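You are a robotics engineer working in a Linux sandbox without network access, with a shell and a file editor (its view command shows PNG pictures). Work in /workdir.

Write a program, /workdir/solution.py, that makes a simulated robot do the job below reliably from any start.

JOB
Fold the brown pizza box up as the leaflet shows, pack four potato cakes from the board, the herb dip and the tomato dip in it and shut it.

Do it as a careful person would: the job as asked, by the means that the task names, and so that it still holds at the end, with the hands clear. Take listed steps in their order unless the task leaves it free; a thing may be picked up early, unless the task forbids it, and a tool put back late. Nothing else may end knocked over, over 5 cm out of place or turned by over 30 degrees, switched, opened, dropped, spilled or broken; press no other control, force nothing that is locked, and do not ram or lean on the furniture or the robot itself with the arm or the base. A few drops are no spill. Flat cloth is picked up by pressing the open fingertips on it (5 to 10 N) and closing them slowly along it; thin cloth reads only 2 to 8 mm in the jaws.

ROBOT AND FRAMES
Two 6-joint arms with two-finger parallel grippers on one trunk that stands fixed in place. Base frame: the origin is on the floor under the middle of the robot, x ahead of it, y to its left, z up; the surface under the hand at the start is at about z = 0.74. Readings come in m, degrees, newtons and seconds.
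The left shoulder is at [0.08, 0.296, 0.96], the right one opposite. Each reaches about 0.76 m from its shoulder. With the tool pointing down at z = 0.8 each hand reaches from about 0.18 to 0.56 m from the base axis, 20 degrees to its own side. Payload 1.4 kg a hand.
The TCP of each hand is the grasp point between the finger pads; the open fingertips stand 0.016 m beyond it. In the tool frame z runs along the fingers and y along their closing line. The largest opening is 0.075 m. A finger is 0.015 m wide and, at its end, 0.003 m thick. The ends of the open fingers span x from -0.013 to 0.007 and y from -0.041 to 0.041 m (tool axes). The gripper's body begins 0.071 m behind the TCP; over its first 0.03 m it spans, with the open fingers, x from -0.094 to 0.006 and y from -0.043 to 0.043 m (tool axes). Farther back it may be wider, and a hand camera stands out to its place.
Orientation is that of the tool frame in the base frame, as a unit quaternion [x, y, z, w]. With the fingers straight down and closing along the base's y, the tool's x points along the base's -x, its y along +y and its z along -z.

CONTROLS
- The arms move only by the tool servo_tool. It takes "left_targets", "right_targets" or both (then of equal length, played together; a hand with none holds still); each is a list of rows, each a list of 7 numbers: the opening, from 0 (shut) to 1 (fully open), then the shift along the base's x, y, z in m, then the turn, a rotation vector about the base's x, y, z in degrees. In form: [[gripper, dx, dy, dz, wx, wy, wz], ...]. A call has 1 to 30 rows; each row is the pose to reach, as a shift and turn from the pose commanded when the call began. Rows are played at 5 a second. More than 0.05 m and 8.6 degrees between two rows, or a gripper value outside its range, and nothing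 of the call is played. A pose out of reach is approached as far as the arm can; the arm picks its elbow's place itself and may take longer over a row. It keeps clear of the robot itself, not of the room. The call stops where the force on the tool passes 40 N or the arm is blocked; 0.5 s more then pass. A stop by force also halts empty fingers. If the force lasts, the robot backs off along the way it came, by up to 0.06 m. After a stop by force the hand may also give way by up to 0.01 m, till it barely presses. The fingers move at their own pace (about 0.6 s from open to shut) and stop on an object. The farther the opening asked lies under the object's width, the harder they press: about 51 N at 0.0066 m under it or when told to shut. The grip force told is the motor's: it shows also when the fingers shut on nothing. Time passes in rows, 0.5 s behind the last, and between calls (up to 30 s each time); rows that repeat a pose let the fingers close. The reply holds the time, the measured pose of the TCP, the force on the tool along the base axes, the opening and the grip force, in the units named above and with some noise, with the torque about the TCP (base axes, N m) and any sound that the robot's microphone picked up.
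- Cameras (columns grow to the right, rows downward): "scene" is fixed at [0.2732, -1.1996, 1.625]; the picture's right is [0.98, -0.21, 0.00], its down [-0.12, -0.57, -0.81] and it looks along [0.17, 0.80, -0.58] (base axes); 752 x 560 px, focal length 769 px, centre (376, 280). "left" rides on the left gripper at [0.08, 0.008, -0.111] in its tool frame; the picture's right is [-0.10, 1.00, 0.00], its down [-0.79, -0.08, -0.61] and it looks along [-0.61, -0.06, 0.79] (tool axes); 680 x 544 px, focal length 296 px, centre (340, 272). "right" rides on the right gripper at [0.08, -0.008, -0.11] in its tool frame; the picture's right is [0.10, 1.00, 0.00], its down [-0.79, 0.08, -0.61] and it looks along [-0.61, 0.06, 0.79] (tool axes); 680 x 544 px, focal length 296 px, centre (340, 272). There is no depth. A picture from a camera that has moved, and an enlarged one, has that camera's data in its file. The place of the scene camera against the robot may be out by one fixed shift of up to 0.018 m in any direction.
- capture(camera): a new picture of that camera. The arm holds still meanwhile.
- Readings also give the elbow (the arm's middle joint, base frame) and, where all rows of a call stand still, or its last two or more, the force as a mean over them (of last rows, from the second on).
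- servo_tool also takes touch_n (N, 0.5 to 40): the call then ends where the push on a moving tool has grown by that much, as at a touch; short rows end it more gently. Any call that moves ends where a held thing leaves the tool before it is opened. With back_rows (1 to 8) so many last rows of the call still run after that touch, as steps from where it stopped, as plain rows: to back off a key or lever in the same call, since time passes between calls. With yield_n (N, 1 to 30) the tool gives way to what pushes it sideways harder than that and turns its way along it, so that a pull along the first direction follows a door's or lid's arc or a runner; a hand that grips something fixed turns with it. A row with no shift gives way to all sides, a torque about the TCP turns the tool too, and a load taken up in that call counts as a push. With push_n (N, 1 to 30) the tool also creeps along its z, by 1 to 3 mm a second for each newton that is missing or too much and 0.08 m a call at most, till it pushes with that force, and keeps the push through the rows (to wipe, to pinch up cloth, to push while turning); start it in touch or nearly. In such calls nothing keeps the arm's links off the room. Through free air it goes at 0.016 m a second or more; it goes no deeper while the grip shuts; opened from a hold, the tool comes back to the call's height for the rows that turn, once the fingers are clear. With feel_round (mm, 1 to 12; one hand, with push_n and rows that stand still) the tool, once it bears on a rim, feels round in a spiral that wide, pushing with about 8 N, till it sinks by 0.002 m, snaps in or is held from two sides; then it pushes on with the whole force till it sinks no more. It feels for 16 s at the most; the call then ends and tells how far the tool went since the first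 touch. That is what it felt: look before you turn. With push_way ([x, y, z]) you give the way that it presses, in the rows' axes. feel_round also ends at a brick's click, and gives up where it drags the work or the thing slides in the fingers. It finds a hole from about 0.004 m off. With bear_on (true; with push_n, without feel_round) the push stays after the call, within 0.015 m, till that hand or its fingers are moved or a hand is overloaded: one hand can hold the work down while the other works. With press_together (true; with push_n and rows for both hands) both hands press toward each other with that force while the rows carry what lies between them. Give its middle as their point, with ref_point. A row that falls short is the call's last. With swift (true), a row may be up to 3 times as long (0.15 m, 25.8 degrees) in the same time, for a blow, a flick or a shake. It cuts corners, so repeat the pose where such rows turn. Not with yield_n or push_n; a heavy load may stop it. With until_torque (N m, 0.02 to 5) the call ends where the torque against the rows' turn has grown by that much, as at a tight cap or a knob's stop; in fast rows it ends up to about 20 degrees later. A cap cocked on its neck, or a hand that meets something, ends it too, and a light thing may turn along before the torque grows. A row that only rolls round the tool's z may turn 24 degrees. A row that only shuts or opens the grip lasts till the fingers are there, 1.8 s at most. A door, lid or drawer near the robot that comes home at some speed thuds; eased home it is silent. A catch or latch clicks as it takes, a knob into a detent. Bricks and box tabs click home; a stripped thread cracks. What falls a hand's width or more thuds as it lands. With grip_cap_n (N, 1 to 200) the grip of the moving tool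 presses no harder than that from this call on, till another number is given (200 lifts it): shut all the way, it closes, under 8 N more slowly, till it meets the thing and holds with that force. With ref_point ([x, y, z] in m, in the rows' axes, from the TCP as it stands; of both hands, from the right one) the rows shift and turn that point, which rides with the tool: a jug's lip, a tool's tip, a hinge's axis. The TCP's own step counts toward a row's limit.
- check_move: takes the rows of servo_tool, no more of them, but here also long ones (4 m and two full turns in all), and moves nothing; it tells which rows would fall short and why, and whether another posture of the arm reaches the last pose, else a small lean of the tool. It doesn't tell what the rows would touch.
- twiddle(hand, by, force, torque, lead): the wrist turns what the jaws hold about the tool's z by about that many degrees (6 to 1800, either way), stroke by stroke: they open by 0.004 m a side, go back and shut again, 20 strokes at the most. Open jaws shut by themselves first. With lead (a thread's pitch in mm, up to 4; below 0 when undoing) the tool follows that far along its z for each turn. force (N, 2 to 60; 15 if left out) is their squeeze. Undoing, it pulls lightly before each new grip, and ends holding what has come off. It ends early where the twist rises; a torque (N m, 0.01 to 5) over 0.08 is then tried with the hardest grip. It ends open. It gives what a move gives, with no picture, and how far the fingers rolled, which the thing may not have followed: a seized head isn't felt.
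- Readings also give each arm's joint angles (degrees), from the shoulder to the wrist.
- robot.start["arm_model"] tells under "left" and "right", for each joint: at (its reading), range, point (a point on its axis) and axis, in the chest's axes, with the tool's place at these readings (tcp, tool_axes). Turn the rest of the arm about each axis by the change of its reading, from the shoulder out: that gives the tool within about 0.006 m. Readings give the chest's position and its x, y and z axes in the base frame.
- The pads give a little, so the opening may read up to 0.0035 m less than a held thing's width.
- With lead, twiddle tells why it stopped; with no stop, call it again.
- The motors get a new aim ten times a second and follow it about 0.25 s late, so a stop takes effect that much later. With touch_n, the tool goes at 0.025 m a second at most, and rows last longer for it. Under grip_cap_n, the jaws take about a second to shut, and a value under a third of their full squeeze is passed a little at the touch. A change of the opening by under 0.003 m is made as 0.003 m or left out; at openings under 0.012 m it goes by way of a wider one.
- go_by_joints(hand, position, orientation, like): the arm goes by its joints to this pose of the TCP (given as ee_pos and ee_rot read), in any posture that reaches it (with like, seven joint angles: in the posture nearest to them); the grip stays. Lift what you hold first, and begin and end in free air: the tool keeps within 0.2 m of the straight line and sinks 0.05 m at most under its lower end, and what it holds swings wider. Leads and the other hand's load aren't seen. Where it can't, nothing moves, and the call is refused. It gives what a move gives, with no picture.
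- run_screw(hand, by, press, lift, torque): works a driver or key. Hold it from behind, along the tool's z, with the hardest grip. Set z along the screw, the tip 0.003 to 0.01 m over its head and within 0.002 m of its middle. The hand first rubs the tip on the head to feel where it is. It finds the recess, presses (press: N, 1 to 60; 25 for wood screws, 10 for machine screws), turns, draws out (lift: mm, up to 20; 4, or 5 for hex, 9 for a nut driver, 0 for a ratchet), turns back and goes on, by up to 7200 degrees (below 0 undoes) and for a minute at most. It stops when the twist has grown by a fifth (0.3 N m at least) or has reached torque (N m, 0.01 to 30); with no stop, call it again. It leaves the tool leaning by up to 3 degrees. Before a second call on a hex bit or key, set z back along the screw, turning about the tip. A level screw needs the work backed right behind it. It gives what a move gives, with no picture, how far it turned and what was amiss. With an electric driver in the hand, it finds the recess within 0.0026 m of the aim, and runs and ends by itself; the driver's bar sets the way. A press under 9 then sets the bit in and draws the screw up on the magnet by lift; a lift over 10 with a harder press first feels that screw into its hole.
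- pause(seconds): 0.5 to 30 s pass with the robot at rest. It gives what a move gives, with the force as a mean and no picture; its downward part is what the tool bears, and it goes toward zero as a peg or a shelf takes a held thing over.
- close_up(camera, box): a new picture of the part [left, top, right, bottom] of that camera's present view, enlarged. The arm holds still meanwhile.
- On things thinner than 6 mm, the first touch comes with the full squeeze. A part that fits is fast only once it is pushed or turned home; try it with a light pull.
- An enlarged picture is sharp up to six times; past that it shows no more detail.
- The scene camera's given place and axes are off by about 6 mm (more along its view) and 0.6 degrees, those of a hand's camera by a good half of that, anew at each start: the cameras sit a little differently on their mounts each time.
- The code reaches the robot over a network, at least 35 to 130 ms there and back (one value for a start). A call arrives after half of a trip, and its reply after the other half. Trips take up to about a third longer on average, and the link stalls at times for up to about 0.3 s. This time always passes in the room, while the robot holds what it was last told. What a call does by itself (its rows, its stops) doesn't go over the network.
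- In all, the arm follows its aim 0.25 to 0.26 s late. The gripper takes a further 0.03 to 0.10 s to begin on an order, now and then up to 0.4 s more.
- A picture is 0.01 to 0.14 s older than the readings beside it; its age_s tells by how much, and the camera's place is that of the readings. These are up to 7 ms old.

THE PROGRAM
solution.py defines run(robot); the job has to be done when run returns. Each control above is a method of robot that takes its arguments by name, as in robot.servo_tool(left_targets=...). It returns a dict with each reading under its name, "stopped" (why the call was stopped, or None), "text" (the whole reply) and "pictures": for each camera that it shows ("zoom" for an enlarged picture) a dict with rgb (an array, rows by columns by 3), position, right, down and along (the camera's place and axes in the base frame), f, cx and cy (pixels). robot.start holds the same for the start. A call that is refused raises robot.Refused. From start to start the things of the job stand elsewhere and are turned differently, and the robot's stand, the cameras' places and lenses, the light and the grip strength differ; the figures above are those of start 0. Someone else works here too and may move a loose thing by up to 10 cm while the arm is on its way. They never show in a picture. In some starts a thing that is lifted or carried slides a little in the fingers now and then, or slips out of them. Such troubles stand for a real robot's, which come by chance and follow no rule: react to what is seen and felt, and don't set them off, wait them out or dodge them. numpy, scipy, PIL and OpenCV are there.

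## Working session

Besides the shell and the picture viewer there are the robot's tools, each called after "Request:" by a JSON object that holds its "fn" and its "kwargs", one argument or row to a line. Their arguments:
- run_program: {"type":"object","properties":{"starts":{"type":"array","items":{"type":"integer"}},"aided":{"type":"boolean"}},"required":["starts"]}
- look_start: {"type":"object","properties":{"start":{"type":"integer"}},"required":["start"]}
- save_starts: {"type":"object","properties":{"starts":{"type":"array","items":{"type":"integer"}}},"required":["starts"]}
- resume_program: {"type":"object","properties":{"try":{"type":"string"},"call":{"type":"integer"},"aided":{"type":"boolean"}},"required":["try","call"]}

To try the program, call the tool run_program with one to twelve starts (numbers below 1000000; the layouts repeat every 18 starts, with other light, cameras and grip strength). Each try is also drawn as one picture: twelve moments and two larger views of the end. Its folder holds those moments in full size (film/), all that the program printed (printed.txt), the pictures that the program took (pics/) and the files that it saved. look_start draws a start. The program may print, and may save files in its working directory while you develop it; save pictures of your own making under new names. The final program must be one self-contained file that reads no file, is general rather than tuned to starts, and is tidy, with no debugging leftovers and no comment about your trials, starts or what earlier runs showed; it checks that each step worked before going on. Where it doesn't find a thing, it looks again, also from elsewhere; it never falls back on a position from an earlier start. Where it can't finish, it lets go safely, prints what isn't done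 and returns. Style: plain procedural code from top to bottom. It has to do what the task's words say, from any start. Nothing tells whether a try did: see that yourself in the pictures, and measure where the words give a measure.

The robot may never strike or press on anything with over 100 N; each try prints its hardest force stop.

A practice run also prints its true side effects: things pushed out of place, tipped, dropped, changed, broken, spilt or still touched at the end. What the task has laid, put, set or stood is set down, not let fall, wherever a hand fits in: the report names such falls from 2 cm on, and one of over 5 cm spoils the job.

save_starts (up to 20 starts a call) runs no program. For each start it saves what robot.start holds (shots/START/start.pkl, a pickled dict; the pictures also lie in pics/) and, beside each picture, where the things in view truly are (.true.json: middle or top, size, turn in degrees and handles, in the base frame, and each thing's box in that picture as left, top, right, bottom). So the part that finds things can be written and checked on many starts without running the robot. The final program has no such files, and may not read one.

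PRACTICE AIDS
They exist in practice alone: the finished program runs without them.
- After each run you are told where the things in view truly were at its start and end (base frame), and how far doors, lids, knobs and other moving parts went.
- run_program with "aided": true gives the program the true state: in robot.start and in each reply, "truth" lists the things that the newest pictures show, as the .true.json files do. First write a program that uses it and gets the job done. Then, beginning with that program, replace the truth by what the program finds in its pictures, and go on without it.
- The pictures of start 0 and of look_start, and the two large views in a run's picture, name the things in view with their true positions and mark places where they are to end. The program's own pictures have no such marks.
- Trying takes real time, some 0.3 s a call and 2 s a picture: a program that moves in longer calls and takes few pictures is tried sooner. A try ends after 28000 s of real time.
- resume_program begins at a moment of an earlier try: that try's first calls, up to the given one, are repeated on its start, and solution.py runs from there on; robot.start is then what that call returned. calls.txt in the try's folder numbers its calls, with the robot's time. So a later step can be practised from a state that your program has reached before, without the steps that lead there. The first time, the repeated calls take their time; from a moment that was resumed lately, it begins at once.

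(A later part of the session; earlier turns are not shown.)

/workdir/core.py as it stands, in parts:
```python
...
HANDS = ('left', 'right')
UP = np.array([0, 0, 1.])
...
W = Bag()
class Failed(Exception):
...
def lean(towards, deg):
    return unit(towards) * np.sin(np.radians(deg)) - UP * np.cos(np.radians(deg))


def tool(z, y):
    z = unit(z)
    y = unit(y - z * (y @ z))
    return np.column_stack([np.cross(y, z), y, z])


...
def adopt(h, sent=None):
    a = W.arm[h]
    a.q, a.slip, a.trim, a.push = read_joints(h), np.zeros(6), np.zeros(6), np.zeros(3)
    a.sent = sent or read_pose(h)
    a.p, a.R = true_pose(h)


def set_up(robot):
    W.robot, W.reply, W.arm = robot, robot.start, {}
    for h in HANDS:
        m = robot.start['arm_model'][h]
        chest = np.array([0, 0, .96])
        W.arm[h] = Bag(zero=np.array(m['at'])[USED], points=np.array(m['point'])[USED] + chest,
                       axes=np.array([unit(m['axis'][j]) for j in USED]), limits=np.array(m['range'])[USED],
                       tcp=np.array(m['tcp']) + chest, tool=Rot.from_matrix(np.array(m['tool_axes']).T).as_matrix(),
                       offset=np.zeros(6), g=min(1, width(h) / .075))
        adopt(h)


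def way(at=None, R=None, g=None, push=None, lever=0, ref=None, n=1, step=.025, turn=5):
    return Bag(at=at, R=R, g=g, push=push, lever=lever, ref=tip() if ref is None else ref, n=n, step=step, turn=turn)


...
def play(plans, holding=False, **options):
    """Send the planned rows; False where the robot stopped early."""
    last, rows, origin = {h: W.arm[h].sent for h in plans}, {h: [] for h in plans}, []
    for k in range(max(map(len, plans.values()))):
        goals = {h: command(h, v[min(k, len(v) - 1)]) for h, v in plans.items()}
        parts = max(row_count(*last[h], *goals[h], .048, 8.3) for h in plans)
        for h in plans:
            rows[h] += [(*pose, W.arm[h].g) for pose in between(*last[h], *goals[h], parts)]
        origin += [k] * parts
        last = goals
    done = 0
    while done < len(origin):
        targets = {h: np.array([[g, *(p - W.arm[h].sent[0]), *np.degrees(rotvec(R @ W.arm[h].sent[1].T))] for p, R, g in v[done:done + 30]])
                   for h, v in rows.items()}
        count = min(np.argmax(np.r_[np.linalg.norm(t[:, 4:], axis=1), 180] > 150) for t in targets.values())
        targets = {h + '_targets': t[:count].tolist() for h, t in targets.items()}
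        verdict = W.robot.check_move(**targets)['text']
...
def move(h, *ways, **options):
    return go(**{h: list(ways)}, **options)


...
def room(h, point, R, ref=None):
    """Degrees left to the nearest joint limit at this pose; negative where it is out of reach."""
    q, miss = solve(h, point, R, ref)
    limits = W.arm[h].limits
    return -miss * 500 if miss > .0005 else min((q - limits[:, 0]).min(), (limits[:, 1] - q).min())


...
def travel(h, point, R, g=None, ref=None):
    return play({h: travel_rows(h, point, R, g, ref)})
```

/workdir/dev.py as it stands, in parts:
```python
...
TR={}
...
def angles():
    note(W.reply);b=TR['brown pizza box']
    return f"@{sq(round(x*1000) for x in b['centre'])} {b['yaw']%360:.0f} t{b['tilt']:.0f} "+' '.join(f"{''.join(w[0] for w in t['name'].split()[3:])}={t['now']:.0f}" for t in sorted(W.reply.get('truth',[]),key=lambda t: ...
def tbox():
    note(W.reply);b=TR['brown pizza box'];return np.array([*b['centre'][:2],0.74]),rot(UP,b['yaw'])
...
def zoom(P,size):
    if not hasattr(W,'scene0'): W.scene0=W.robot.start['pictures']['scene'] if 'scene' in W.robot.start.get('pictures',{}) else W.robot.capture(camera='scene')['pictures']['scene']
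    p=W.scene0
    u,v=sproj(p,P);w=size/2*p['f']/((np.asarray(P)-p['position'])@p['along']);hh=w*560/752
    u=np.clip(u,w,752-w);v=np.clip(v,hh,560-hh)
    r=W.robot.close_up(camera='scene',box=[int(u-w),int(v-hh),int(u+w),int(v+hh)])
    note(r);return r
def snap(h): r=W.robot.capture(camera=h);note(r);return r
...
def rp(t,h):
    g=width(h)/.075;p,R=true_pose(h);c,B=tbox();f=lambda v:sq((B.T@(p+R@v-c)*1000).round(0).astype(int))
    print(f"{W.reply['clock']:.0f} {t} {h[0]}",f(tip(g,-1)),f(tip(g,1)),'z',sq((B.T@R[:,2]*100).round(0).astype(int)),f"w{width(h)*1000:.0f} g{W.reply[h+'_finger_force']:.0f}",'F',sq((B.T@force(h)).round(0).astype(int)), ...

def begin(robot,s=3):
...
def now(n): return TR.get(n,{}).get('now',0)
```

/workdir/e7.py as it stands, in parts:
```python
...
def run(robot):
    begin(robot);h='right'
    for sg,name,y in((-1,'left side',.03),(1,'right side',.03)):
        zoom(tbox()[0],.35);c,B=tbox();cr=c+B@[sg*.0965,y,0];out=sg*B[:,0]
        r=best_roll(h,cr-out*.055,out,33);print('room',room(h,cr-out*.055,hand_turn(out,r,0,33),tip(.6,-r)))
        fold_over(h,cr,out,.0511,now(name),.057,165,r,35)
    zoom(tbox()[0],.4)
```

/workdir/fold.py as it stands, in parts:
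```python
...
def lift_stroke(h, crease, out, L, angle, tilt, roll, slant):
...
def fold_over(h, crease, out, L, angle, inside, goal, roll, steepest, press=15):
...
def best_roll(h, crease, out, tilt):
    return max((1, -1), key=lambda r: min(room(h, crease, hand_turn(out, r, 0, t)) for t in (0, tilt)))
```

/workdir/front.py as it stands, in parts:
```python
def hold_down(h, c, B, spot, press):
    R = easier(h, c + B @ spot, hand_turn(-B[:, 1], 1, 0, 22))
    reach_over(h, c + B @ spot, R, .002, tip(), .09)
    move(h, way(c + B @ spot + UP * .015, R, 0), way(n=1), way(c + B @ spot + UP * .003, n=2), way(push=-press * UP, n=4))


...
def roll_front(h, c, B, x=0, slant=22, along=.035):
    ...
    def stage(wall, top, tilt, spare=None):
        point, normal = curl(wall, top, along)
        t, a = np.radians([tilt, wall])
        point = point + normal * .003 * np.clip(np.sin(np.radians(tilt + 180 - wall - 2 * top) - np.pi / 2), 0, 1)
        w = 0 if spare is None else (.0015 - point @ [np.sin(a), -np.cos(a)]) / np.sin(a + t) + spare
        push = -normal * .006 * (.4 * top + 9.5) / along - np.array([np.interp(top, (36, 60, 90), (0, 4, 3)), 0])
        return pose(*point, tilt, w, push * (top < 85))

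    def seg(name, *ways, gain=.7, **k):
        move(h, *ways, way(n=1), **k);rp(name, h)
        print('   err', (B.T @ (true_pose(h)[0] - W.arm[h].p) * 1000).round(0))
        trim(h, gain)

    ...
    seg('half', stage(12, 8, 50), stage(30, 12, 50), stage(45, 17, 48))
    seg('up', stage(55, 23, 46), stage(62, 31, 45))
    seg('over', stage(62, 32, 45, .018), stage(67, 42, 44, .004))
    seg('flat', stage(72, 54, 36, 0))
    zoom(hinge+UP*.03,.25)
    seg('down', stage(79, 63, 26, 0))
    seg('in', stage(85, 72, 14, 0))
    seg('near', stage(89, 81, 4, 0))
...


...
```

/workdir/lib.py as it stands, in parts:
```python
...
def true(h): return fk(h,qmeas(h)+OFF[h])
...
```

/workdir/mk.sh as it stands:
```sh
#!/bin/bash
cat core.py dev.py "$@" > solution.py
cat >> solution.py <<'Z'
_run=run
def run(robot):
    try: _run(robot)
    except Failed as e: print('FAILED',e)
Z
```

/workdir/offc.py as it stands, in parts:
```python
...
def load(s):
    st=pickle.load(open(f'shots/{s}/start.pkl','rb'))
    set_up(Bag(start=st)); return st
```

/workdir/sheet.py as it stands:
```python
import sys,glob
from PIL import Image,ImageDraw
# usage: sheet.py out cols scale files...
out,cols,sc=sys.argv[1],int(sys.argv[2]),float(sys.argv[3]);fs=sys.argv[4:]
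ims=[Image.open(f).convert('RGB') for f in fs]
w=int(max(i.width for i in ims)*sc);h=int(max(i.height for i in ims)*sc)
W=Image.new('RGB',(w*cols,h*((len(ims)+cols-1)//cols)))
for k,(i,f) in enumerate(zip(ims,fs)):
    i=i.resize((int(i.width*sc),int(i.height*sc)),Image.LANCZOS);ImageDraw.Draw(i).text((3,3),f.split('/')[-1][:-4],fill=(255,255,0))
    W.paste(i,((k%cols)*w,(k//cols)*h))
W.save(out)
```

```bash
cd /workdir; grep -n " 376\.\| 377\.\| 404\.\| 406\.\| 407\." runs/044_start3/calls.txt
python - <<'E'
s=open('front.py').read()
a=s.index("    seg('shut'")
s=s[:a]+'''    seg('shut', stage(90, 90, 0, 0), way(g=0, n=5), gain=0, grip_cap_n=14)


def press_rim(h, c, B, x, forces):
    spot = c + B @ [x, -.0965, .058]
    R = tool(lean(-B[:, 1], 15), B[:, 0])
    R = R if R[:, 0] @ B[:, 1] > 0 else R @ np.diag([-1., -1, 1])
    move(h, way(push=0 * UP, n=3), way(W.arm[h].p + UP * .07))
    print('room', room(h, spot, R))
    travel(h, spot + B[:, 1] * .05 + UP * .03, R, 0)
    move(h, way(spot + UP * .015), way(n=2));rp('above', h)
    move(h, way(spot, n=2), way(push=-5 * UP, n=2));rp('on', h)
    for f in forces:
        move(h, way(push=-f * UP, n=2), way(n=1));rp(f'p{f}', h)
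    move(h, way(push=0 * UP, n=3), way(spot + UP * .02), way(spot + B[:, 1] * .05 + UP * .05));rp('off', h)
'''
open('front.py','w').write(s)
E
cat > e11.py <<'E'
def run(robot):
    begin(robot);h='right'
    zoom(tbox()[0],.35)
    hold_down(h,*tbox(),np.array([.035,.025,0]),15);rp('hold',h)
    roll_front('left',*tbox(),x=.05)
    print('MARK',W.reply['clock'])
    zoom(tbox()[0]+tbox()[1]@[0,-.1,.03],.25)
    press_rim(h,*tbox(),-.065,(10,16,22,28,34))
    zoom(tbox()[0]+tbox()[1]@[0,-.1,.03],.25)
    move('left',way(g=.4,push=0*UP,n=4),way(W.arm['left'].p+UP*.07));rp('open','left')
E
./mk.sh fold.py front.py e11.py
```

```text
236:236 376.6 s servo_tool
237:237 376.6 s close_up
238:238 376.7 s check_move
262:262 404.4 s servo_tool
263:263 404.4 s check_move
264:264 406.6 s servo_tool
265:265 406.6 s close_up
266:266 406.7 s check_move
```

Request:
{"fn": "resume_program", "kwargs": {
  "try": "044_start3",
  "call": 236,
  "aided": true
}}

```text
start 3: the program ran to its end; ended at 428 s after 56 calls; force stops 0; side effects: cake box front is still touched; cake box inner is still touched; picture: runs/045_start3/film.png
truly, at the start (base frame, m): brown pizza box middle [0.457, -0.194, 0.741], turned 170.0 degrees; potato cake middle [0.482, 0.121, 0.758], turned -156.0 degrees; brown pizza box inside top [0.457, -0.195, 0.743], turned 170.0 degrees; potato cake middle [0.421, 0.182, 0.758], turned 134.0 degrees; potato cake middle [0.485, 0.241, 0.758], turned -86.0 degrees; potato cake middle [0.546, 0.181, 0.758], turned -16.0 degrees; herb dip middle [0.55, 0.305, 0.761], turned -46.0 degrees; tomato dip middle [0.609, 0.243, 0.761], turned -46.0 degrees; brown pizza box right front ear middle [0.359, -0.047, 0.741], turned to -0.0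 degrees (shut 90.0, open 0.0); brown pizza box right side middle [0.337, -0.173, 0.741], turned to 0.0 degrees (shut 90.0, open 0.0); brown pizza box front wall middle [0.479, -0.068, 0.741], turned to -0.0 degrees (shut 90.0, open 0.0); brown pizza box wall top middle [0.484, -0.04, 0.741], turned to -0.0 degrees (shut 90.0, open 0.0); board middle [0.516, 0.213, 0.744], turned -46.0 degrees; brown pizza box inner wall middle [0.489, -0.012, 0.741], turned to 0.0 degrees (shut 90.0, open 0.0); brown pizza box right back ear middle [0.315, -0.298, 0.741], turned to 0.0 degrees (shut 90.0, open 0.0); brown pizza box back wall middle [0.436, -0.319, 0.741], turned to -0.0 degrees (shut 90.0, open 0.0)
truly, at the end (base frame, m): brown pizza box middle [0.377, -0.17, 0.797], turned -180.0 degrees; potato cake middle [0.482, 0.121, 0.758], turned -156.0 degrees; brown pizza box inside top [0.377, -0.172, 0.798], turned -180.0 degrees; potato cake middle [0.421, 0.182, 0.758], turned 134.0 degrees; potato cake middle [0.485, 0.241, 0.758], turned -86.0 degrees; potato cake middle [0.546, 0.181, 0.758], turned -16.0 degrees; herb dip middle [0.55, 0.305, 0.761], turned -46.0 degrees; tomato dip middle [0.609, 0.243, 0.761], turned -46.0 degrees; brown pizza box right front ear middle [0.314, -0.078, 0.847], turned to 89.4 degrees (shut 90.0, open 0.0); brown pizza box inner wall middle [0.382, -0.092, 0.846], turned to 103.8 degrees (shut 90.0, open 0.0); brown pizza box front wall middle [0.381, -0.073, 0.839], turned to 87.9 degrees (shut 90.0, open 0.0); brown pizza box wall top middle [0.384, -0.08, 0.866], turned to 44.6 degrees (shut 90.0, open 0.0); brown pizza box left front ear middle [0.449, -0.078, 0.832], turned to 89.4 degrees (shut 90.0, open 0.0); brown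 pizza box left side middle [0.477, -0.174, 0.811], turned to 87.6 degrees (shut 90.0, open 0.0); brown pizza box right side middle [0.283, -0.175, 0.832], turned to 87.6 degrees (shut 90.0, open 0.0); brown pizza box left back ear middle [0.447, -0.273, 0.798], turned to 86.1 degrees (shut 90.0, open 0.0)
truly, parts that move: brown pizza box right front ear turns from 90 (shut) to 0 (open) degrees: -0 at the start, -13 to 165.1 on the way, 89.4 at the end; brown pizza box right side turns from 90 (shut) to 0 (open) degrees: 0 at the start, 0 to 142.4 on the way, 87.6 at the end; brown pizza box front wall turns from 90 (shut) to 0 (open) degrees: -0 at the start, -0.7 to 91.3 on the way, 87.9 at the end; brown pizza box wall top turns from 90 (shut) to 0 (open) degrees: -0 at the start, -0.7 to 59.9 on the way, 44.6 at the end; brown pizza box inner wall turns from 90 (shut) to 0 (open) degrees: 0 at the start, 0 to 124.7 on the way, 103.8 at the end; brown pizza box right back ear turns from 90 (shut) to 0 (open) degrees: 0 at the start, -13.3 to 162.7 on the way, 87 at the end; brown pizza box back wall turns from 90 (shut) to 0 (open) degrees: -0 at the start, -0.3 to 0.5 on the way, 0 at the end; brown pizza box left back ear turns from 90 (shut) to 0 (open) degrees: 0 at the start, -14.8 to 158.2 on the way, 86.1 at the end
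 g41 F 0,-3,-3 @384,-181,741 180 t0 fw=44 iw=44 lbe=86 rbe=87 rfe=89 rs=83 wt=8
   err [-5.  8. 12.]
398 up l 50,-105,85 50,-105,85 z -37,67,-65 w0 g41 F 3,-6,5 @384,-181,741 180 t0 fw=69 iw=48 lbe=86 rbe=87 rfe=89 rs=83 wt=10
   err [-0.  3.  1.]
400 over l 54,-85,77 53,-119,43 z -36,66,-66 w48 g1 F 2,-4,6 @384,-181,741 180 t0 fw=83 iw=52 lbe=86 rbe=87 rfe=89 rs=83 wt=11
   err [3. 4. 3.]
401 flat l 53,-72,63 52,-107,37 z -36,57,-74 w43 g2 F 3,-5,8 @384,-181,741 180 t0 fw=91 iw=68 lbe=86 rbe=87 rfe=99 rs=83 wt=14
   err [2. 6. 5.]
EXTRA ['stopped in row 4 (left hand): the held thing left the tool; the commanded pose is now the measured one']
403 down l 51,-72,47 51,-106,30 z -37,42,-83 w38 g2 F 2,-6,10 @384,-181,741 180 t0 fw=91 iw=101 lfe=96 rbe=87 rfe=96 rs=84 wt=12
   err [1. 1. 4.]
405 in l 51,-77,33 51,-106,26 z -37,22,-90 w30 g5 F 3,-6,10 @384,-181,741 180 t0 fw=90 iw=120 lfe=91 rbe=87 rfe=90 rs=85 wt=17
   err [ 1. -1.  3.]
406 near l 49,-84,28 49,-107,27 z -37,6,-93 w23 g19 F 3,-4,10 @384,-181,741 180 t0 fw=90 iw=120 lfe=90 rbe=87 rfe=90 rs=86 wt=31
   err [-1. -3.  7.]
408 shut l 50,-86,27 50,-105,27 z -39,0,-92 w19 g12 F 5,-7,9 @384,-181,741 180 t0 fw=90 iw=125 lfe=90 rbe=87 rfe=90 rs=87 wt=35
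   err [0. 3. 9.]
MARK 408.1
room 41.12389695420396
416 above r -71,-119,104 -71,-119,104 z 9,-28,-96 w0 g0 F 7,4,-1 @385,-185,741 179 t0 fw=90 iw=122 lfe=90 ls=88 rbe=87 rfe=90 rs=88 wt=53
417 on r -59,-112,73 -59,-112,73 z 13,-25,-96 w0 g0 F 0,0,2 @385,-185,741 179 t0 fw=90 iw=121 lfe=90 ls=88 rbe=87 rfe=90 rs=88 wt=56
419 p10 r -52,-106,59 -52,-106,59 z 16,-23,-96 w0 g0 F 0,-1,2 @385,-185,741 180 t0 fw=91 iw=121 lfe=90 ls=88 rbe=87 rfe=90 rs=88 wt=58
420 p16 r -50,-105,57 -50,-105,57 z 17,-23,-96 w0 g0 F -2,0,8 @385,-185,741 180 t0 fw=90 iw=121 lfe=90 ls=88 rbe=87 rfe=90 rs=88 wt=58
421 p22 r -49,-104,56 -49,-104,56 z 16,-23,-96 w0 g0 F -6,-2,15 @385,-185,741 180 t0 fw=90 iw=120 lfe=90 ls=88 rbe=87 rfe=90 rs=88 wt=59
422 p28 r -46,-102,54 -46,-102,54 z 17,-22,-96 w0 g0 F -5,-3,20 @385,-185,741 180 t0 fw=90 iw=120 lfe=90 ls=88 rbe=87 rfe=90 rs=88 wt=59
423 p34 r -46,-102,53 -46,-102,53 z 17,-23,-96 w0 g0 F -6,-2,25 @385,-185,741 180 t0 fw=90 iw=120 lfe=90 ls=88 rbe=87 rfe=90 rs=88 wt=60
425 off r -72,-69,134 -72,-69,134 z 10,-27,-96 w0 g0 F -6,-2,1 @385,-186,741 179 t0 fw=90 iw=120 lfe=90 ls=88 rbe=87 rfe=90 rs=88 wt=60
428 open l 43,-72,99 43,-102,99 z -39,0,-92 w30 g2 F -2,-1,-3 @377,-171,797 180 t12 fw=88 iw=104 lbe=86 lfe=89 ls=88 rfe=89 rs=88 wt=45
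```

```bash
cd /workdir; ls runs/045_start3/film runs/045_start3/pics; python sheet.py v/s.png 2 0.8 $(ls runs/045_start3/pics/*zoom.png | tail -2) $(ls runs/045_start3/film/* | sed -n '9,10p')
```

```text
runs/045_start3/film:
00_0s.png
01_26s.png
02_47s.png
03_75s.png
04_98s.png
05_128s.png
06_158s.png
07_204s.png
08_251s.png
09_315s.png
10_377s.png
11_428s.png

runs/045_start3/pics:
275_scene.json
275_scene.png
276_zoom.json
276_zoom.png
277_zoom.json
277_zoom.png
295_zoom.json
295_zoom.png
306_zoom.json
306_zoom.png
328_zoom.json
328_zoom.png
```

View /workdir/v/s.png

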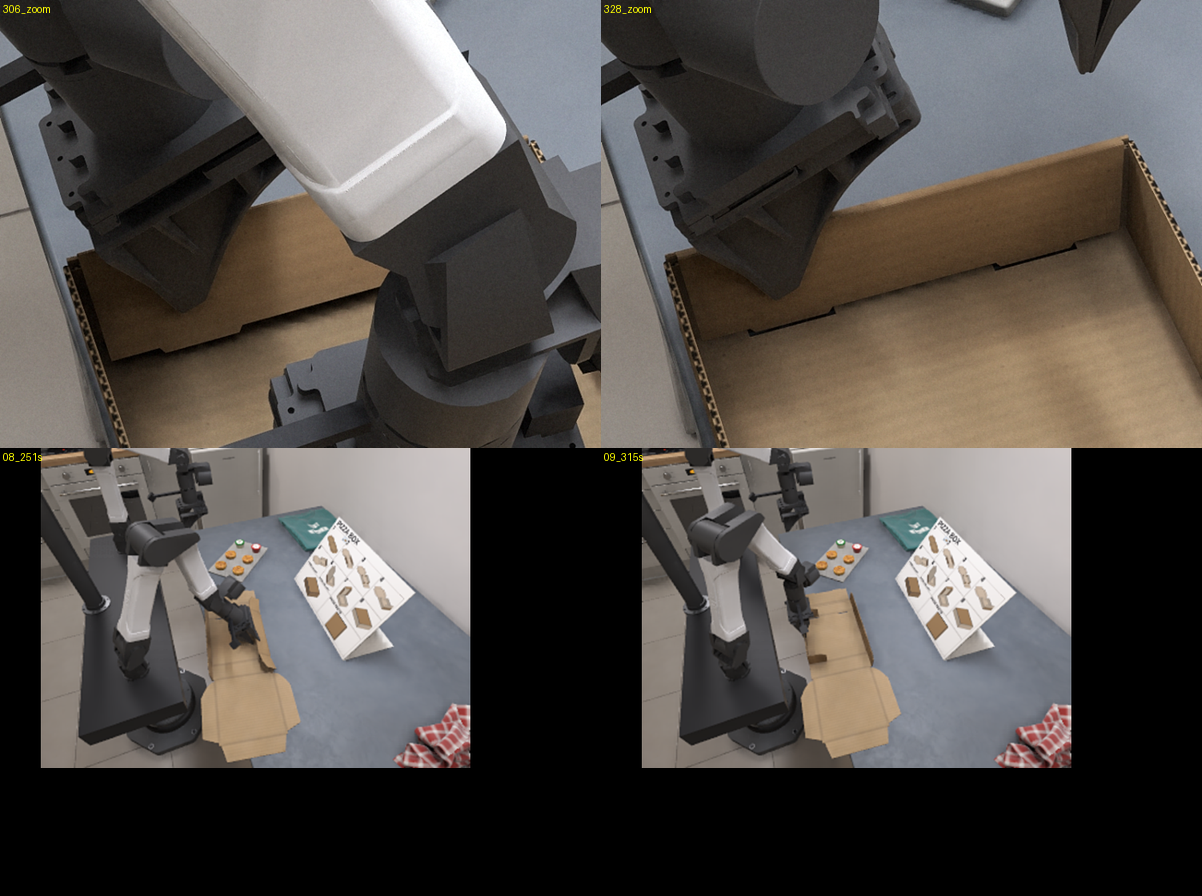

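```bash
cd /workdir; python - <<'E'
s=open('core.py').read()
s=s.replace("""            for h in plans:
                adopt(h)
            row =""","""            for h in HANDS:
                adopt(h)
            row =""")
open('core.py','w').write(s)
s=open('front.py').read()
s=s.replace("way(g=0, n=5), gain=0, grip_cap_n=14","way(g=0, n=12), gain=0, grip_cap_n=14").replace("[x, -.0965, .058]","[x, -.0945, .058]")
open('front.py','w').write(s)
s=open('e11.py').read()
s=s.replace("way(g=.4,push=0*UP,n=4),way(W.arm['left'].p+UP*.07))","way(g=1,push=0*UP,n=6));rp('open','left');move('left',way(W.arm['left'].p+UP*.07))")
open('e11.py','w').write(s)
E
./mk.sh fold.py front.py e11.py
```

```text
(no output)
```

Request:
{"fn": "resume_program", "kwargs": {
  "try": "044_start3",
  "call": 236,
  "aided": true
}}

```text
start 3: the program ran to its end; ended at 429 s after 56 calls; force stops 0; side effects: none; picture: runs/046_start3/film.png
truly, at the start (base frame, m): brown pizza box middle [0.457, -0.194, 0.741], turned 170.0 degrees; potato cake middle [0.482, 0.121, 0.758], turned -156.0 degrees; brown pizza box inside top [0.457, -0.195, 0.743], turned 170.0 degrees; potato cake middle [0.421, 0.182, 0.758], turned 134.0 degrees; potato cake middle [0.485, 0.241, 0.758], turned -86.0 degrees; potato cake middle [0.546, 0.181, 0.758], turned -16.0 degrees; herb dip middle [0.55, 0.305, 0.761], turned -46.0 degrees; tomato dip middle [0.609, 0.243, 0.761], turned -46.0 degrees; brown pizza box right front ear middle [0.359, -0.047, 0.741], turned to -0.0 degrees (shut 90.0, open 0.0); brown pizza box right side middle [0.337, -0.173, 0.741], turned to 0.0 degrees (shut 90.0, open 0.0); brown pizza box front wall middle [0.479, -0.068, 0.741],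 turned to -0.0 degrees (shut 90.0, open 0.0); brown pizza box wall top middle [0.484, -0.04, 0.741], turned to -0.0 degrees (shut 90.0, open 0.0); board middle [0.516, 0.213, 0.744], turned -46.0 degrees; brown pizza box inner wall middle [0.489, -0.012, 0.741], turned to 0.0 degrees (shut 90.0, open 0.0); brown pizza box right back ear middle [0.315, -0.298, 0.741], turned to 0.0 degrees (shut 90.0, open 0.0); brown pizza box back wall middle [0.436, -0.319, 0.741], turned to -0.0 degrees (shut 90.0, open 0.0)
truly, at the end (base frame, m): brown pizza box middle [0.384, -0.183, 0.741], turned 180.0 degrees; potato cake middle [0.482, 0.121, 0.758], turned -156.0 degrees; brown pizza box inside top [0.384, -0.185, 0.743], turned 180.0 degrees; potato cake middle [0.421, 0.182, 0.758], turned 134.0 degrees; potato cake middle [0.485, 0.241, 0.758], turned -86.0 degrees; potato cake middle [0.546, 0.181, 0.758], turned -16.0 degrees; herb dip middle [0.55, 0.305, 0.761], turned -46.0 degrees; tomato dip middle [0.609, 0.243, 0.761], turned -46.0 degrees; brown pizza box right front ear middle [0.317, -0.084, 0.768], turned to 89.6 degrees (shut 90.0, open 0.0); brown pizza box wall top middle [0.385, -0.084, 0.793], turned to 78.4 degrees (shut 90.0, open 0.0); brown pizza box inner wall middle [0.385, -0.088, 0.769], turned to 100.6 degrees (shut 90.0, open 0.0); brown pizza box front wall middle [0.385, -0.081, 0.767], turned to 89.6 degrees (shut 90.0, open 0.0); brown pizza box left side middle [0.481, -0.184, 0.767], turned to 88.8 degrees (shut 90.0, open 0.0); brown pizza box left front ear middle [0.453, -0.085, 0.768], turned to 89.6 degrees (shut 90.0, open 0.0); brown pizza box right side middle [0.287, -0.182, 0.767], turned to 88.8 degrees (shut 90.0, open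 0.0); brown pizza box left back ear middle [0.452, -0.284, 0.768], turned to 86.2 degrees (shut 90.0, open 0.0)
truly, parts that move: brown pizza box right front ear turns from 90 (shut) to 0 (open) degrees: -0 at the start, -0 to 93.1 on the way, 89.6 at the end; brown pizza box right side turns from 90 (shut) to 0 (open) degrees: 0 at the start, 0 to 88.8 on the way, 88.8 at the end; brown pizza box front wall turns from 90 (shut) to 0 (open) degrees: -0 at the start, -0 to 90.7 on the way, 89.6 at the end; brown pizza box wall top turns from 90 (shut) to 0 (open) degrees: -0 at the start, -0.6 to 79.9 on the way, 78.4 at the end; brown pizza box inner wall turns from 90 (shut) to 0 (open) degrees: 0 at the start, 0 to 124.2 on the way, 100.6 at the end; brown pizza box right back ear turns from 90 (shut) to 0 (open) degrees: 0 at the start, 0 to 87 on the way, 87 at the end; brown pizza box back wall turns from 90 (shut) to 0 (open) degrees: -0 at the start, -0.1 to 0.1 on the way, 0 at the end; brown pizza box left front ear turns from 90 (shut) to 0 (open) degrees: 87.7 at the start, 87.7 to 90.7 on the way, 89.6 at the end
iw=43 lbe=86 rbe=87 rfe=89 rs=83 wt=8
   err [-5.  8. 12.]
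398 up l 50,-104,85 50,-104,85 z -37,67,-65 w0 g36 F 2,-6,4 @384,-181,741 180 t0 fw=69 iw=48 lbe=86 rbe=87 rfe=89 rs=83 wt=10
   err [-0.  3.  2.]
400 over l 53,-85,77 52,-119,43 z -36,66,-66 w48 g1 F 3,-4,6 @384,-181,741 180 t0 fw=84 iw=52 lbe=86 rbe=87 rfe=89 rs=83 wt=11
   err [2. 4. 3.]
401 flat l 52,-73,59 52,-107,34 z -37,56,-74 w43 g2 F 3,-3,7 @384,-181,741 180 t0 fw=91 iw=75 lbe=86 rbe=87 rfe=93 rs=83 wt=15
   err [2. 5. 2.]
402 down l 51,-76,40 51,-110,23 z -37,40,-84 w38 g2 F 2,-2,6 @384,-181,741 180 t0 fw=90 iw=114 lfe=90 rbe=87 rfe=90 rs=83 wt=11
   err [ 1. -2. -2.]
404 in l 49,-79,37 49,-109,30 z -38,21,-90 w30 g2 F 3,-4,8 @384,-181,741 180 t0 fw=90 iw=117 lfe=91 rbe=87 rfe=91 rs=84 wt=14
   err [-1. -3.  7.]
405 near l 49,-85,32 49,-109,30 z -38,6,-92 w24 g26 F 3,-3,11 @384,-181,741 180 t0 fw=90 iw=118 lfe=90 rbe=87 rfe=90 rs=85 wt=26
   err [-1. -4. 11.]
409 shut l 48,-90,28 48,-107,29 z -39,-2,-92 w17 g10 F 4,-7,11 @384,-181,741 180 t0 fw=90 iw=124 lfe=90 rbe=87 rfe=90 rs=87 wt=37
   err [-2.  0. 11.]
MARK 408.9
room 41.214410976865445
416 above r -64,-98,74 -64,-98,74 z 0,-26,-97 w0 g41 F 5,5,1 @384,-183,741 180 t0 fw=90 iw=121 lfe=90 ls=88 rbe=87 rfe=90 rs=88 wt=58
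417 on r -61,-96,54 -61,-96,54 z 1,-25,-97 w0 g41 F -2,1,7 @384,-183,741 180 t0 fw=90 iw=120 lbe=86 lfe=90 ls=88 rfe=90 rs=88 wt=59
418 p10 r -61,-95,54 -61,-95,54 z 1,-25,-97 w0 g41 F 0,0,12 @384,-183,741 180 t0 fw=90 iw=119 lbe=86 lfe=90 ls=88 rfe=90 rs=88 wt=60
420 p16 r -60,-95,53 -60,-95,53 z 2,-25,-97 w0 g40 F -1,0,18 @384,-183,741 180 t0 fw=90 iw=119 lbe=86 lfe=90 ls=88 rfe=90 rs=88 wt=61
421 p22 r -58,-94,51 -58,-94,51 z 2,-24,-97 w0 g41 F 0,0,23 @384,-183,741 180 t0 fw=90 iw=117 lbe=86 lfe=90 ls=88 rfe=90 rs=88 wt=63
422 p28 r -56,-92,46 -56,-92,46 z 3,-23,-97 w0 g41 F -2,-1,28 @384,-183,741 180 t0 fw=90 iw=110 lbe=86 lfe=90 ls=88 rfe=90 rs=88 wt=70
EXTRA ['heard: click, click']
423 p34 r -55,-91,44 -55,-91,44 z 3,-23,-97 w0 g41 F -1,0,32 @384,-183,741 180 t0 fw=90 iw=101 lbe=86 lfe=90 ls=89 rfe=90 rs=89 wt=80
425 off r -67,-47,105 -67,-47,105 z 0,-26,-97 w0 g41 F -5,-2,0 @384,-183,741 180 t0 fw=90 iw=100 lbe=86 lfe=90 ls=89 rfe=90 rs=89 wt=80
427 open l 51,-65,12 50,-140,14 z -38,-3,-92 w75 g0 F -1,1,1 @384,-183,741 180 t0 fw=90 iw=101 lbe=86 lfe=90 ls=89 rfe=90 rs=89 wt=78
428 open l 50,-61,100 50,-136,100 z -40,0,-92 w75 g0 F -1,-1,-3 @384,-183,741 180 t0 fw=90 iw=101 lbe=86 lfe=90 ls=89 rfe=90 rs=89 wt=78
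```

```bash
cd /workdir; tail -3 runs/046_start3/calls.txt
cat > e12.py <<'E'
def flap(h,name,spot,out,L,tilt,steep,target=85):
    def geo():
        c,B=tbox();return c+B@spot,B@out,L,TR[name]['now']
    zoom(tbox()[0]+tbox()[1]@(np.array(spot)*[.8,.95,1]),.3);roll=best_roll(h,*geo()[:2],tilt)
    for k in range(7):
        if geo()[3]>=40: break
        lift_stroke(h,*geo(),tilt,roll,0)
    else: raise Failed('lift')
    for k in range(4):
        if geo()[3]>target: break
        d=min(L+.007,.067-L*np.cos(np.radians(geo()[3])))
        fold_over(h,*geo(),d,165 if d>L-.005 else 140,roll,steep)
def run(robot):
    begin(robot);h='right'
    flap(h,'right lid wing',np.array([.092,.25,0]),np.array([1,0,0]),.043,44,35)
    flap(h,'left lid wing',np.array([-.092,.25,0]),np.array([-1,0,0]),.043,55,38)
    flap(h,'lid flap',np.array([0,.347,0]),np.array([0,1,0]),.043,50,38)
    zoom(tbox()[0]+tbox()[1]@[0,.2,0],.45)
E
sed -i "s/abs(t.get('now',0))>1.6)/abs(t.get('now',0))>1.6 and not any(k in t['name'] for k in HIDE))/; s/^TR={}/TR={};HIDE=[]/" dev.py; echo "HIDE+=['ear','side','wall top','inner','front wall']" >> e12.py
./mk.sh fold.py front.py e12.py; python - <<'E'
import json
print(sorted({t['name'] for s in range(18) for c in ('scene','left','right') for t in json.load(open(f'shots/{s}/pics/000_{c}.true.json'))['things']}))
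E
```

```text
290 427.1 s servo_tool
291 427.2 s check_move
292 428.5 s servo_tool
['board', 'brown pizza box', 'brown pizza box back wall', 'brown pizza box front wall', 'brown pizza box inner wall', 'brown pizza box inside', 'brown pizza box left front ear', 'brown pizza box left side', 'brown pizza box right back ear', 'brown pizza box right front ear', 'brown pizza box right lid wing', 'brown pizza box right side', 'brown pizza box wall top', 'herb dip', 'potato cake', 'tomato dip']
```

Request:
{"fn": "resume_program", "kwargs": {
  "try": "046_start3",
  "call": 292,
  "aided": true
}}

```text
start 3: the program crashed; ended at 430 s after 5 calls; force stops 0; side effects: none; picture: runs/047_start3/film.png
truly, at the start (base frame, m): brown pizza box middle [0.457, -0.194, 0.741], turned 170.0 degrees; potato cake middle [0.482, 0.121, 0.758], turned -156.0 degrees; brown pizza box inside top [0.457, -0.195, 0.743], turned 170.0 degrees; potato cake middle [0.421, 0.182, 0.758], turned 134.0 degrees; potato cake middle [0.485, 0.241, 0.758], turned -86.0 degrees; potato cake middle [0.546, 0.181, 0.758], turned -16.0 degrees; herb dip middle [0.55, 0.305, 0.761], turned -46.0 degrees; tomato dip middle [0.609, 0.243, 0.761], turned -46.0 degrees; brown pizza box right front ear middle [0.359, -0.047, 0.741], turned to -0.0 degrees (shut 90.0, open 0.0); brown pizza box right side middle [0.337, -0.173, 0.741], turned to 0.0 degrees (shut 90.0, open 0.0); brown pizza box front wall middle [0.479, -0.068, 0.741], turned to -0.0 degrees (shut 90.0, open 0.0); brown pizza box wall top middle [0.484, -0.04, 0.741], turned to -0.0 degrees (shut 90.0, open 0.0); board middle [0.516, 0.213, 0.744], turned -46.0 degrees; brown pizza box inner wall middle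 [0.489, -0.012, 0.741], turned to 0.0 degrees (shut 90.0, open 0.0); brown pizza box right back ear middle [0.315, -0.298, 0.741], turned to 0.0 degrees (shut 90.0, open 0.0); brown pizza box back wall middle [0.436, -0.319, 0.741], turned to -0.0 degrees (shut 90.0, open 0.0)
truly, at the end (base frame, m): brown pizza box middle [0.384, -0.183, 0.741], turned 180.0 degrees; potato cake middle [0.482, 0.121, 0.758], turned -156.0 degrees; brown pizza box inside top [0.384, -0.185, 0.743], turned 180.0 degrees; potato cake middle [0.421, 0.182, 0.758], turned 134.0 degrees; potato cake middle [0.485, 0.241, 0.758], turned -86.0 degrees; potato cake middle [0.546, 0.181, 0.758], turned -16.0 degrees; herb dip middle [0.55, 0.305, 0.761], turned -46.0 degrees; tomato dip middle [0.609, 0.243, 0.761], turned -46.0 degrees; brown pizza box wall top middle [0.385, -0.084, 0.793], turned to 78.4 degrees (shut 90.0, open 0.0); brown pizza box right front ear middle [0.317, -0.084, 0.768], turned to 89.6 degrees (shut 90.0, open 0.0); brown pizza box inner wall middle [0.385, -0.088, 0.769], turned to 100.6 degrees (shut 90.0, open 0.0); brown pizza box front wall middle [0.385, -0.081, 0.767], turned to 89.6 degrees (shut 90.0, open 0.0); brown pizza box left side middle [0.481, -0.184, 0.767], turned to 88.8 degrees (shut 90.0, open 0.0); brown pizza box left front ear middle [0.453, -0.085, 0.768], turned to 89.6 degrees (shut 90.0, open 0.0); brown pizza box right side middle [0.287, -0.182, 0.767], turned to 88.8 degrees (shut 90.0, open 0.0); brown pizza box left back ear middle [0.452, -0.284, 0.768], turned to 86.2 degrees (shut 90.0, open 0.0)
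truly, parts that move: brown pizza box right front ear turns from 90 (shut) to 0 (open) degrees: -0 at the start, -0 to 93.1 on the way, 89.6 at the end; brown pizza box right side turns from 90 (shut) to 0 (open) degrees: 0 at the start, 0 to 88.8 on the way, 88.8 at the end; brown pizza box front wall turns from 90 (shut) to 0 (open) degrees: -0 at the start, -0 to 90.7 on the way, 89.6 at the end; brown pizza box wall top turns from 90 (shut) to 0 (open) degrees: -0 at the start, -0.6 to 79.9 on the way, 78.4 at the end; brown pizza box inner wall turns from 90 (shut) to 0 (open) degrees: 0 at the start, 0 to 124.2 on the way, 100.6 at the end; brown pizza box right back ear turns from 90 (shut) to 0 (open) degrees: 0 at the start, 0 to 87 on the way, 87 at the end; brown pizza box back wall turns from 90 (shut) to 0 (open) degrees: -0 at the start, -0.1 to 0.1 on the way, 0 at the end; brown pizza box left front ear turns from 90 (shut) to 0 (open) degrees: 87.7 at the start, 87.7 to 90.7 on the way, 89.6 at the end
sync left [  0.1   0.9 -12.7] [0.564 0.469 0.114] 
sync right [ -0.8  -0.3 -13.5] [-0.32   0.806  0.1  ] 
Traceback (most recent call last):
  File "solution.py", line 495, in run
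    try: _run(robot)
         ~~~~^^^^^^^
  File "solution.py", line 488, in run
    flap(h,'right lid wing',np.array([.092,.25,0]),np.array([1,0,0]),.043,44,35)
    ~~~~^^^^^^^^^^^^^^^^^^^^^^^^^^^^^^^^^^^^^^^^^^^^^^^^^^^^^^^^^^^^^^^^^^^^^^^^
  File "solution.py", line 477, in flap
    zoom(tbox()[0]+tbox()[1]@(np.array(spot)*[.8,.95,1]),.3);roll=best_roll(h,*geo()[:2],tilt)
                                                                               ~~~^^
  File "solution.py", line 476, in geo
    c,B=tbox();return c+B@spot,B@out,L,TR[name]['now']
                                       ~~^^^^^^
KeyError: 'right lid wing'
```

```bash
cd /workdir; cat >> dev.py <<'E'
def see(name,P):
    for size in(.25,.12):
        r=zoom(P,size)
        if any(t['name'].endswith('box '+name) for t in r['truth']): return
    print('not seen',name,[t['name'][10:] for t in r['truth']])
    r=snap('right');print([t['name'][10:] for t in r['truth']])
E
sed -i "s/    zoom(tbox()\[0\]+tbox()\[1\]@(np.array(spot)\*\[.8,.95,1\]),.3);roll/    c,B=tbox();move(h,way(W.arm[h].p*[1,1,0]+UP*.86));travel(h,c+B@[0,.2,.11],tool(-UP,np.array([0,1.,0])));see(name,c+B@(spot+out*.02));roll/" e12.py; ./mk.sh fold.py front.py e12.py
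```

```text
(no output)
```

Request:
{"fn": "resume_program", "kwargs": {
  "try": "046_start3",
  "call": 292,
  "aided": true
}}

```text
start 3: the program crashed; ended at 436 s after 11 calls; force stops 0; side effects: none; picture: runs/048_start3/film.png
truly, at the start (base frame, m): brown pizza box middle [0.457, -0.194, 0.741], turned 170.0 degrees; potato cake middle [0.482, 0.121, 0.758], turned -156.0 degrees; brown pizza box inside top [0.457, -0.195, 0.743], turned 170.0 degrees; potato cake middle [0.421, 0.182, 0.758], turned 134.0 degrees; potato cake middle [0.485, 0.241, 0.758], turned -86.0 degrees; potato cake middle [0.546, 0.181, 0.758], turned -16.0 degrees; herb dip middle [0.55, 0.305, 0.761], turned -46.0 degrees; tomato dip middle [0.609, 0.243, 0.761], turned -46.0 degrees; brown pizza box right front ear middle [0.359, -0.047, 0.741], turned to -0.0 degrees (shut 90.0, open 0.0); brown pizza box right side middle [0.337, -0.173, 0.741], turned to 0.0 degrees (shut 90.0, open 0.0); brown pizza box front wall middle [0.479, -0.068, 0.741], turned to -0.0 degrees (shut 90.0, open 0.0); brown pizza box wall top middle [0.484, -0.04, 0.741], turned to -0.0 degrees (shut 90.0, open 0.0); board middle [0.516, 0.213, 0.744], turned -46.0 degrees; brown pizza box inner wall middle [0.489, -0.012, 0.741], turned to 0.0 degrees (shut 90.0, open 0.0); brown pizza box right back ear middle [0.315, -0.298, 0.741], turned to 0.0 degrees (shut 90.0, open 0.0); brown pizza box back wall middle [0.436, -0.319, 0.741], turned to -0.0 degrees (shut 90.0, open 0.0)
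truly, at the end (base frame, m): brown pizza box middle [0.384, -0.183, 0.741], turned 180.0 degrees; potato cake middle [0.482, 0.121, 0.758], turned -156.0 degrees; brown pizza box inside top [0.384, -0.185, 0.743], turned 180.0 degrees; potato cake middle [0.421, 0.182, 0.758], turned 134.0 degrees; potato cake middle [0.485, 0.241, 0.758], turned -86.0 degrees; potato cake middle [0.546, 0.181, 0.758], turned -16.0 degrees; herb dip middle [0.55, 0.305, 0.761], turned -46.0 degrees; tomato dip middle [0.609, 0.243, 0.761], turned -46.0 degrees; brown pizza box wall top middle [0.385, -0.084, 0.793], turned to 78.4 degrees (shut 90.0, open 0.0); brown pizza box right front ear middle [0.317, -0.084, 0.768], turned to 89.6 degrees (shut 90.0, open 0.0); brown pizza box inner wall middle [0.385, -0.088, 0.769], turned to 100.6 degrees (shut 90.0, open 0.0); brown pizza box front wall middle [0.385, -0.081, 0.767], turned to 89.6 degrees (shut 90.0, open 0.0); brown pizza box lid middle [0.382, -0.432, 0.741], turned to -0.0 degrees (shut 90.0, open 0.0); brown pizza box right side middle [0.287, -0.182, 0.767], turned to 88.8 degrees (shut 90.0, open 0.0); brown pizza box back wall middle [0.383, -0.31, 0.741], turned to 0.0 degrees (shut 90.0, open 0.0); brown pizza box right back ear middle [0.315, -0.282, 0.768], turned to 87.0 degrees (shut 90.0, open 0.0)
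truly, parts that move: brown pizza box right front ear turns from 90 (shut) to 0 (open) degrees: -0 at the start, -0 to 89.6 on the way, 89.6 at the end; brown pizza box right side turns from 90 (shut) to 0 (open) degrees: 0 at the start, 0 to 88.8 on the way, 88.8 at the end; brown pizza box front wall turns from 90 (shut) to 0 (open) degrees: -0 at the start, -0 to 89.6 on the way, 89.6 at the end; brown pizza box wall top turns from 90 (shut) to 0 (open) degrees: -0 at the start, -0 to 78.4 on the way, 78.4 at the end; brown pizza box inner wall turns from 90 (shut) to 0 (open) degrees: 0 at the start, 0 to 100.6 on the way, 100.6 at the end; brown pizza box right back ear turns from 90 (shut) to 0 (open) degrees: 0 at the start, 0 to 87 on the way, 87 at the end; brown pizza box back wall turns from 90 (shut) to 0 (open) degrees: -0 at the start, -0 to -0 on the way, 0 at the end; brown pizza box left side turns from 90 (shut) to 0 (open) degrees: 88.8 at the start, 88.8 to 88.8 on the way, 88.8 at the end
sync left [  0.    1.1 -12.7] [0.676 0.469 0.137] 
sync right [ -0.8  -0.3 -13.5] [-0.32   0.806  0.1  ] 
not seen right lid wing ['a box', 'e', 'a box inside', 'e', 'e', 'e', '', '', 'a box wall top', 'a box right front ear', 'a box inner wall', 'a box front wall', 'a box lid', 'a box right side', 'a box back wall', 'a box right back ear']
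['a box', 'e', 'a box inside', 'e', 'e', 'e', '', '', 'a box wall top', 'a box right front ear', 'a box inner wall', 'a box front wall', 'a box lid', 'a box right side', 'a box back wall', 'a box right back ear']
Traceback (most recent call last):
  File "solution.py", line 501, in run
    try: _run(robot)
         ~~~~^^^^^^^
  File "solution.py", line 494, in run
    flap(h,'right lid wing',np.array([.092,.25,0]),np.array([1,0,0]),.043,44,35)
    ~~~~^^^^^^^^^^^^^^^^^^^^^^^^^^^^^^^^^^^^^^^^^^^^^^^^^^^^^^^^^^^^^^^^^^^^^^^^
  File "solution.py", line 483, in flap
    c,B=tbox();move(h,way(W.arm[h].p*[1,1,0]+UP*.86));travel(h,c+B@[0,.2,.11],tool(-UP,np.array([0,1.,0])));see(name,c+B@(spot+out*.02));roll=best_roll(h,*geo()[:2],tilt)
                                                                                                                                                           ~~~^^
  File "solution.py", line 482, in geo
    c,B=tbox();return c+B@spot,B@out,L,TR[name]['now']
                                       ~~^^^^^^
KeyError: 'right lid wing'
```

```bash
cd /workdir; python - <<'E'
import re
s=open('e12.py').read()
s=s.replace("TR[name]['now']","now(name)").replace("see(name,c+B@(spot+out*.02));","zoom(c+B@[0,.2,0],.4);")
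s=s.replace("begin(robot);h='right'","begin(robot);h='right';move('left',way(np.array([.3,.2,.95])))")
s=s.replace("    else: raise Failed('lift')","        if k==0: print([t['name'][16:] for t in W.reply['truth'][8:]])\n    else: raise Failed('lift')")
open('e12.py','w').write(s)
E
./mk.sh fold.py front.py e12.py
```

```text
(no output)
```

Request:
{"fn": "resume_program", "kwargs": {
  "try": "046_start3",
  "call": 292,
  "aided": true
}}

```text
start 3: the program ran to its end; ended at 454 s after 20 calls; force stops 0; side effects: none; picture: runs/049_start3/film.png
truly, at the start (base frame, m): brown pizza box middle [0.457, -0.194, 0.741], turned 170.0 degrees; potato cake middle [0.482, 0.121, 0.758], turned -156.0 degrees; brown pizza box inside top [0.457, -0.195, 0.743], turned 170.0 degrees; potato cake middle [0.421, 0.182, 0.758], turned 134.0 degrees; potato cake middle [0.485, 0.241, 0.758], turned -86.0 degrees; potato cake middle [0.546, 0.181, 0.758], turned -16.0 degrees; herb dip middle [0.55, 0.305, 0.761], turned -46.0 degrees; tomato dip middle [0.609, 0.243, 0.761], turned -46.0 degrees; brown pizza box right front ear middle [0.359, -0.047, 0.741], turned to -0.0 degrees (shut 90.0, open 0.0); brown pizza box right side middle [0.337, -0.173, 0.741], turned to 0.0 degrees (shut 90.0, open 0.0); brown pizza box front wall middle [0.479, -0.068, 0.741], turned to -0.0 degrees (shut 90.0, open 0.0); brown pizza box wall top middle [0.484, -0.04, 0.741], turned to -0.0 degrees (shut 90.0, open 0.0); board middle [0.516, 0.213, 0.744], turned -46.0 degrees; brown pizza box inner wall middle [0.489, -0.012, 0.741], turned to 0.0 degrees (shut 90.0, open 0.0); brown pizza box right back ear middle [0.315, -0.298, 0.741], turned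 to 0.0 degrees (shut 90.0, open 0.0); brown pizza box back wall middle [0.436, -0.319, 0.741], turned to -0.0 degrees (shut 90.0, open 0.0)
truly, at the end (base frame, m): brown pizza box middle [0.383, -0.185, 0.742], turned 179.0 degrees; potato cake middle [0.482, 0.121, 0.758], turned -156.0 degrees; brown pizza box inside top [0.383, -0.187, 0.743], turned 179.0 degrees; potato cake middle [0.421, 0.182, 0.758], turned 134.0 degrees; potato cake middle [0.485, 0.241, 0.758], turned -86.0 degrees; potato cake middle [0.546, 0.181, 0.758], turned -16.0 degrees; herb dip middle [0.55, 0.305, 0.761], turned -46.0 degrees; tomato dip middle [0.609, 0.243, 0.761], turned -46.0 degrees; brown pizza box right lid wing middle [0.268, -0.436, 0.742], turned to 1.1 degrees (shut 90.0, open 0.0); brown pizza box lid middle [0.38, -0.435, 0.741], turned to 0.0 degrees (shut 90.0, open 0.0); brown pizza box right back ear middle [0.313, -0.284, 0.768], turned to 87.0 degrees (shut 90.0, open 0.0); brown pizza box lid flap middle [0.378, -0.552, 0.742], turned to 0.1 degrees (shut 90.0, open 0.0); brown pizza box back wall middle [0.381, -0.313, 0.742], turned to -0.0 degrees (shut 90.0, open 0.0); brown pizza box left lid wing middle [0.492, -0.44, 0.742], turned to 0.2 degrees (shut 90.0, open 0.0); brown pizza box right side middle [0.286, -0.184, 0.767], turned to 88.8 degrees (shut 90.0, open 0.0); brown pizza box left back ear middle [0.45, -0.286, 0.768], turned to 86.1 degrees (shut 90.0, open 0.0)
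truly, parts that move: brown pizza box right front ear turns from 90 (shut) to 0 (open) degrees: -0 at the start, -0 to 89.6 on the way, 89.6 at the end; brown pizza box right side turns from 90 (shut) to 0 (open) degrees: 0 at the start, 0 to 88.8 on the way, 88.8 at the end; brown pizza box front wall turns from 90 (shut) to 0 (open) degrees: -0 at the start, -0 to 89.6 on the way, 89.6 at the end; brown pizza box wall top turns from 90 (shut) to 0 (open) degrees: -0 at the start, -0 to 78.4 on the way, 78.4 at the end; brown pizza box inner wall turns from 90 (shut) to 0 (open) degrees: 0 at the start, 0 to 100.6 on the way, 100.6 at the end; brown pizza box right back ear turns from 90 (shut) to 0 (open) degrees: 0 at the start, 0 to 87 on the way, 87 at the end; brown pizza box back wall turns from 90 (shut) to 0 (open) degrees: -0 at the start, -0 to -0 on the way, -0 at the end; brown pizza box left side turns from 90 (shut) to 0 (open) degrees: 88.8 at the start, 88.8 to 88.8 on the way, 88.8 at the end
sync left [  0.    1.1 -12.7] [0.676 0.469 0.137] 
sync right [ -0.8  -0.3 -13.5] [-0.32   0.806  0.1  ] 
454 free r 169,247,18 94,246,19 z -1,-1,-100 w75 g0 F -2,1,-2 @383,-185,742 179 t0 
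['right lid wing', 'lid', 'right back ear', 'back wall', 'lid flap', 'right side', 'left lid wing', 'left back ear']
FAILED a move is out of reach: right hand would fall short: row 9 (row 9: the arm would meet the robot's body; short by 0.004 m and 1.0 degrees; another posture of the arm reaches the last pose)
```

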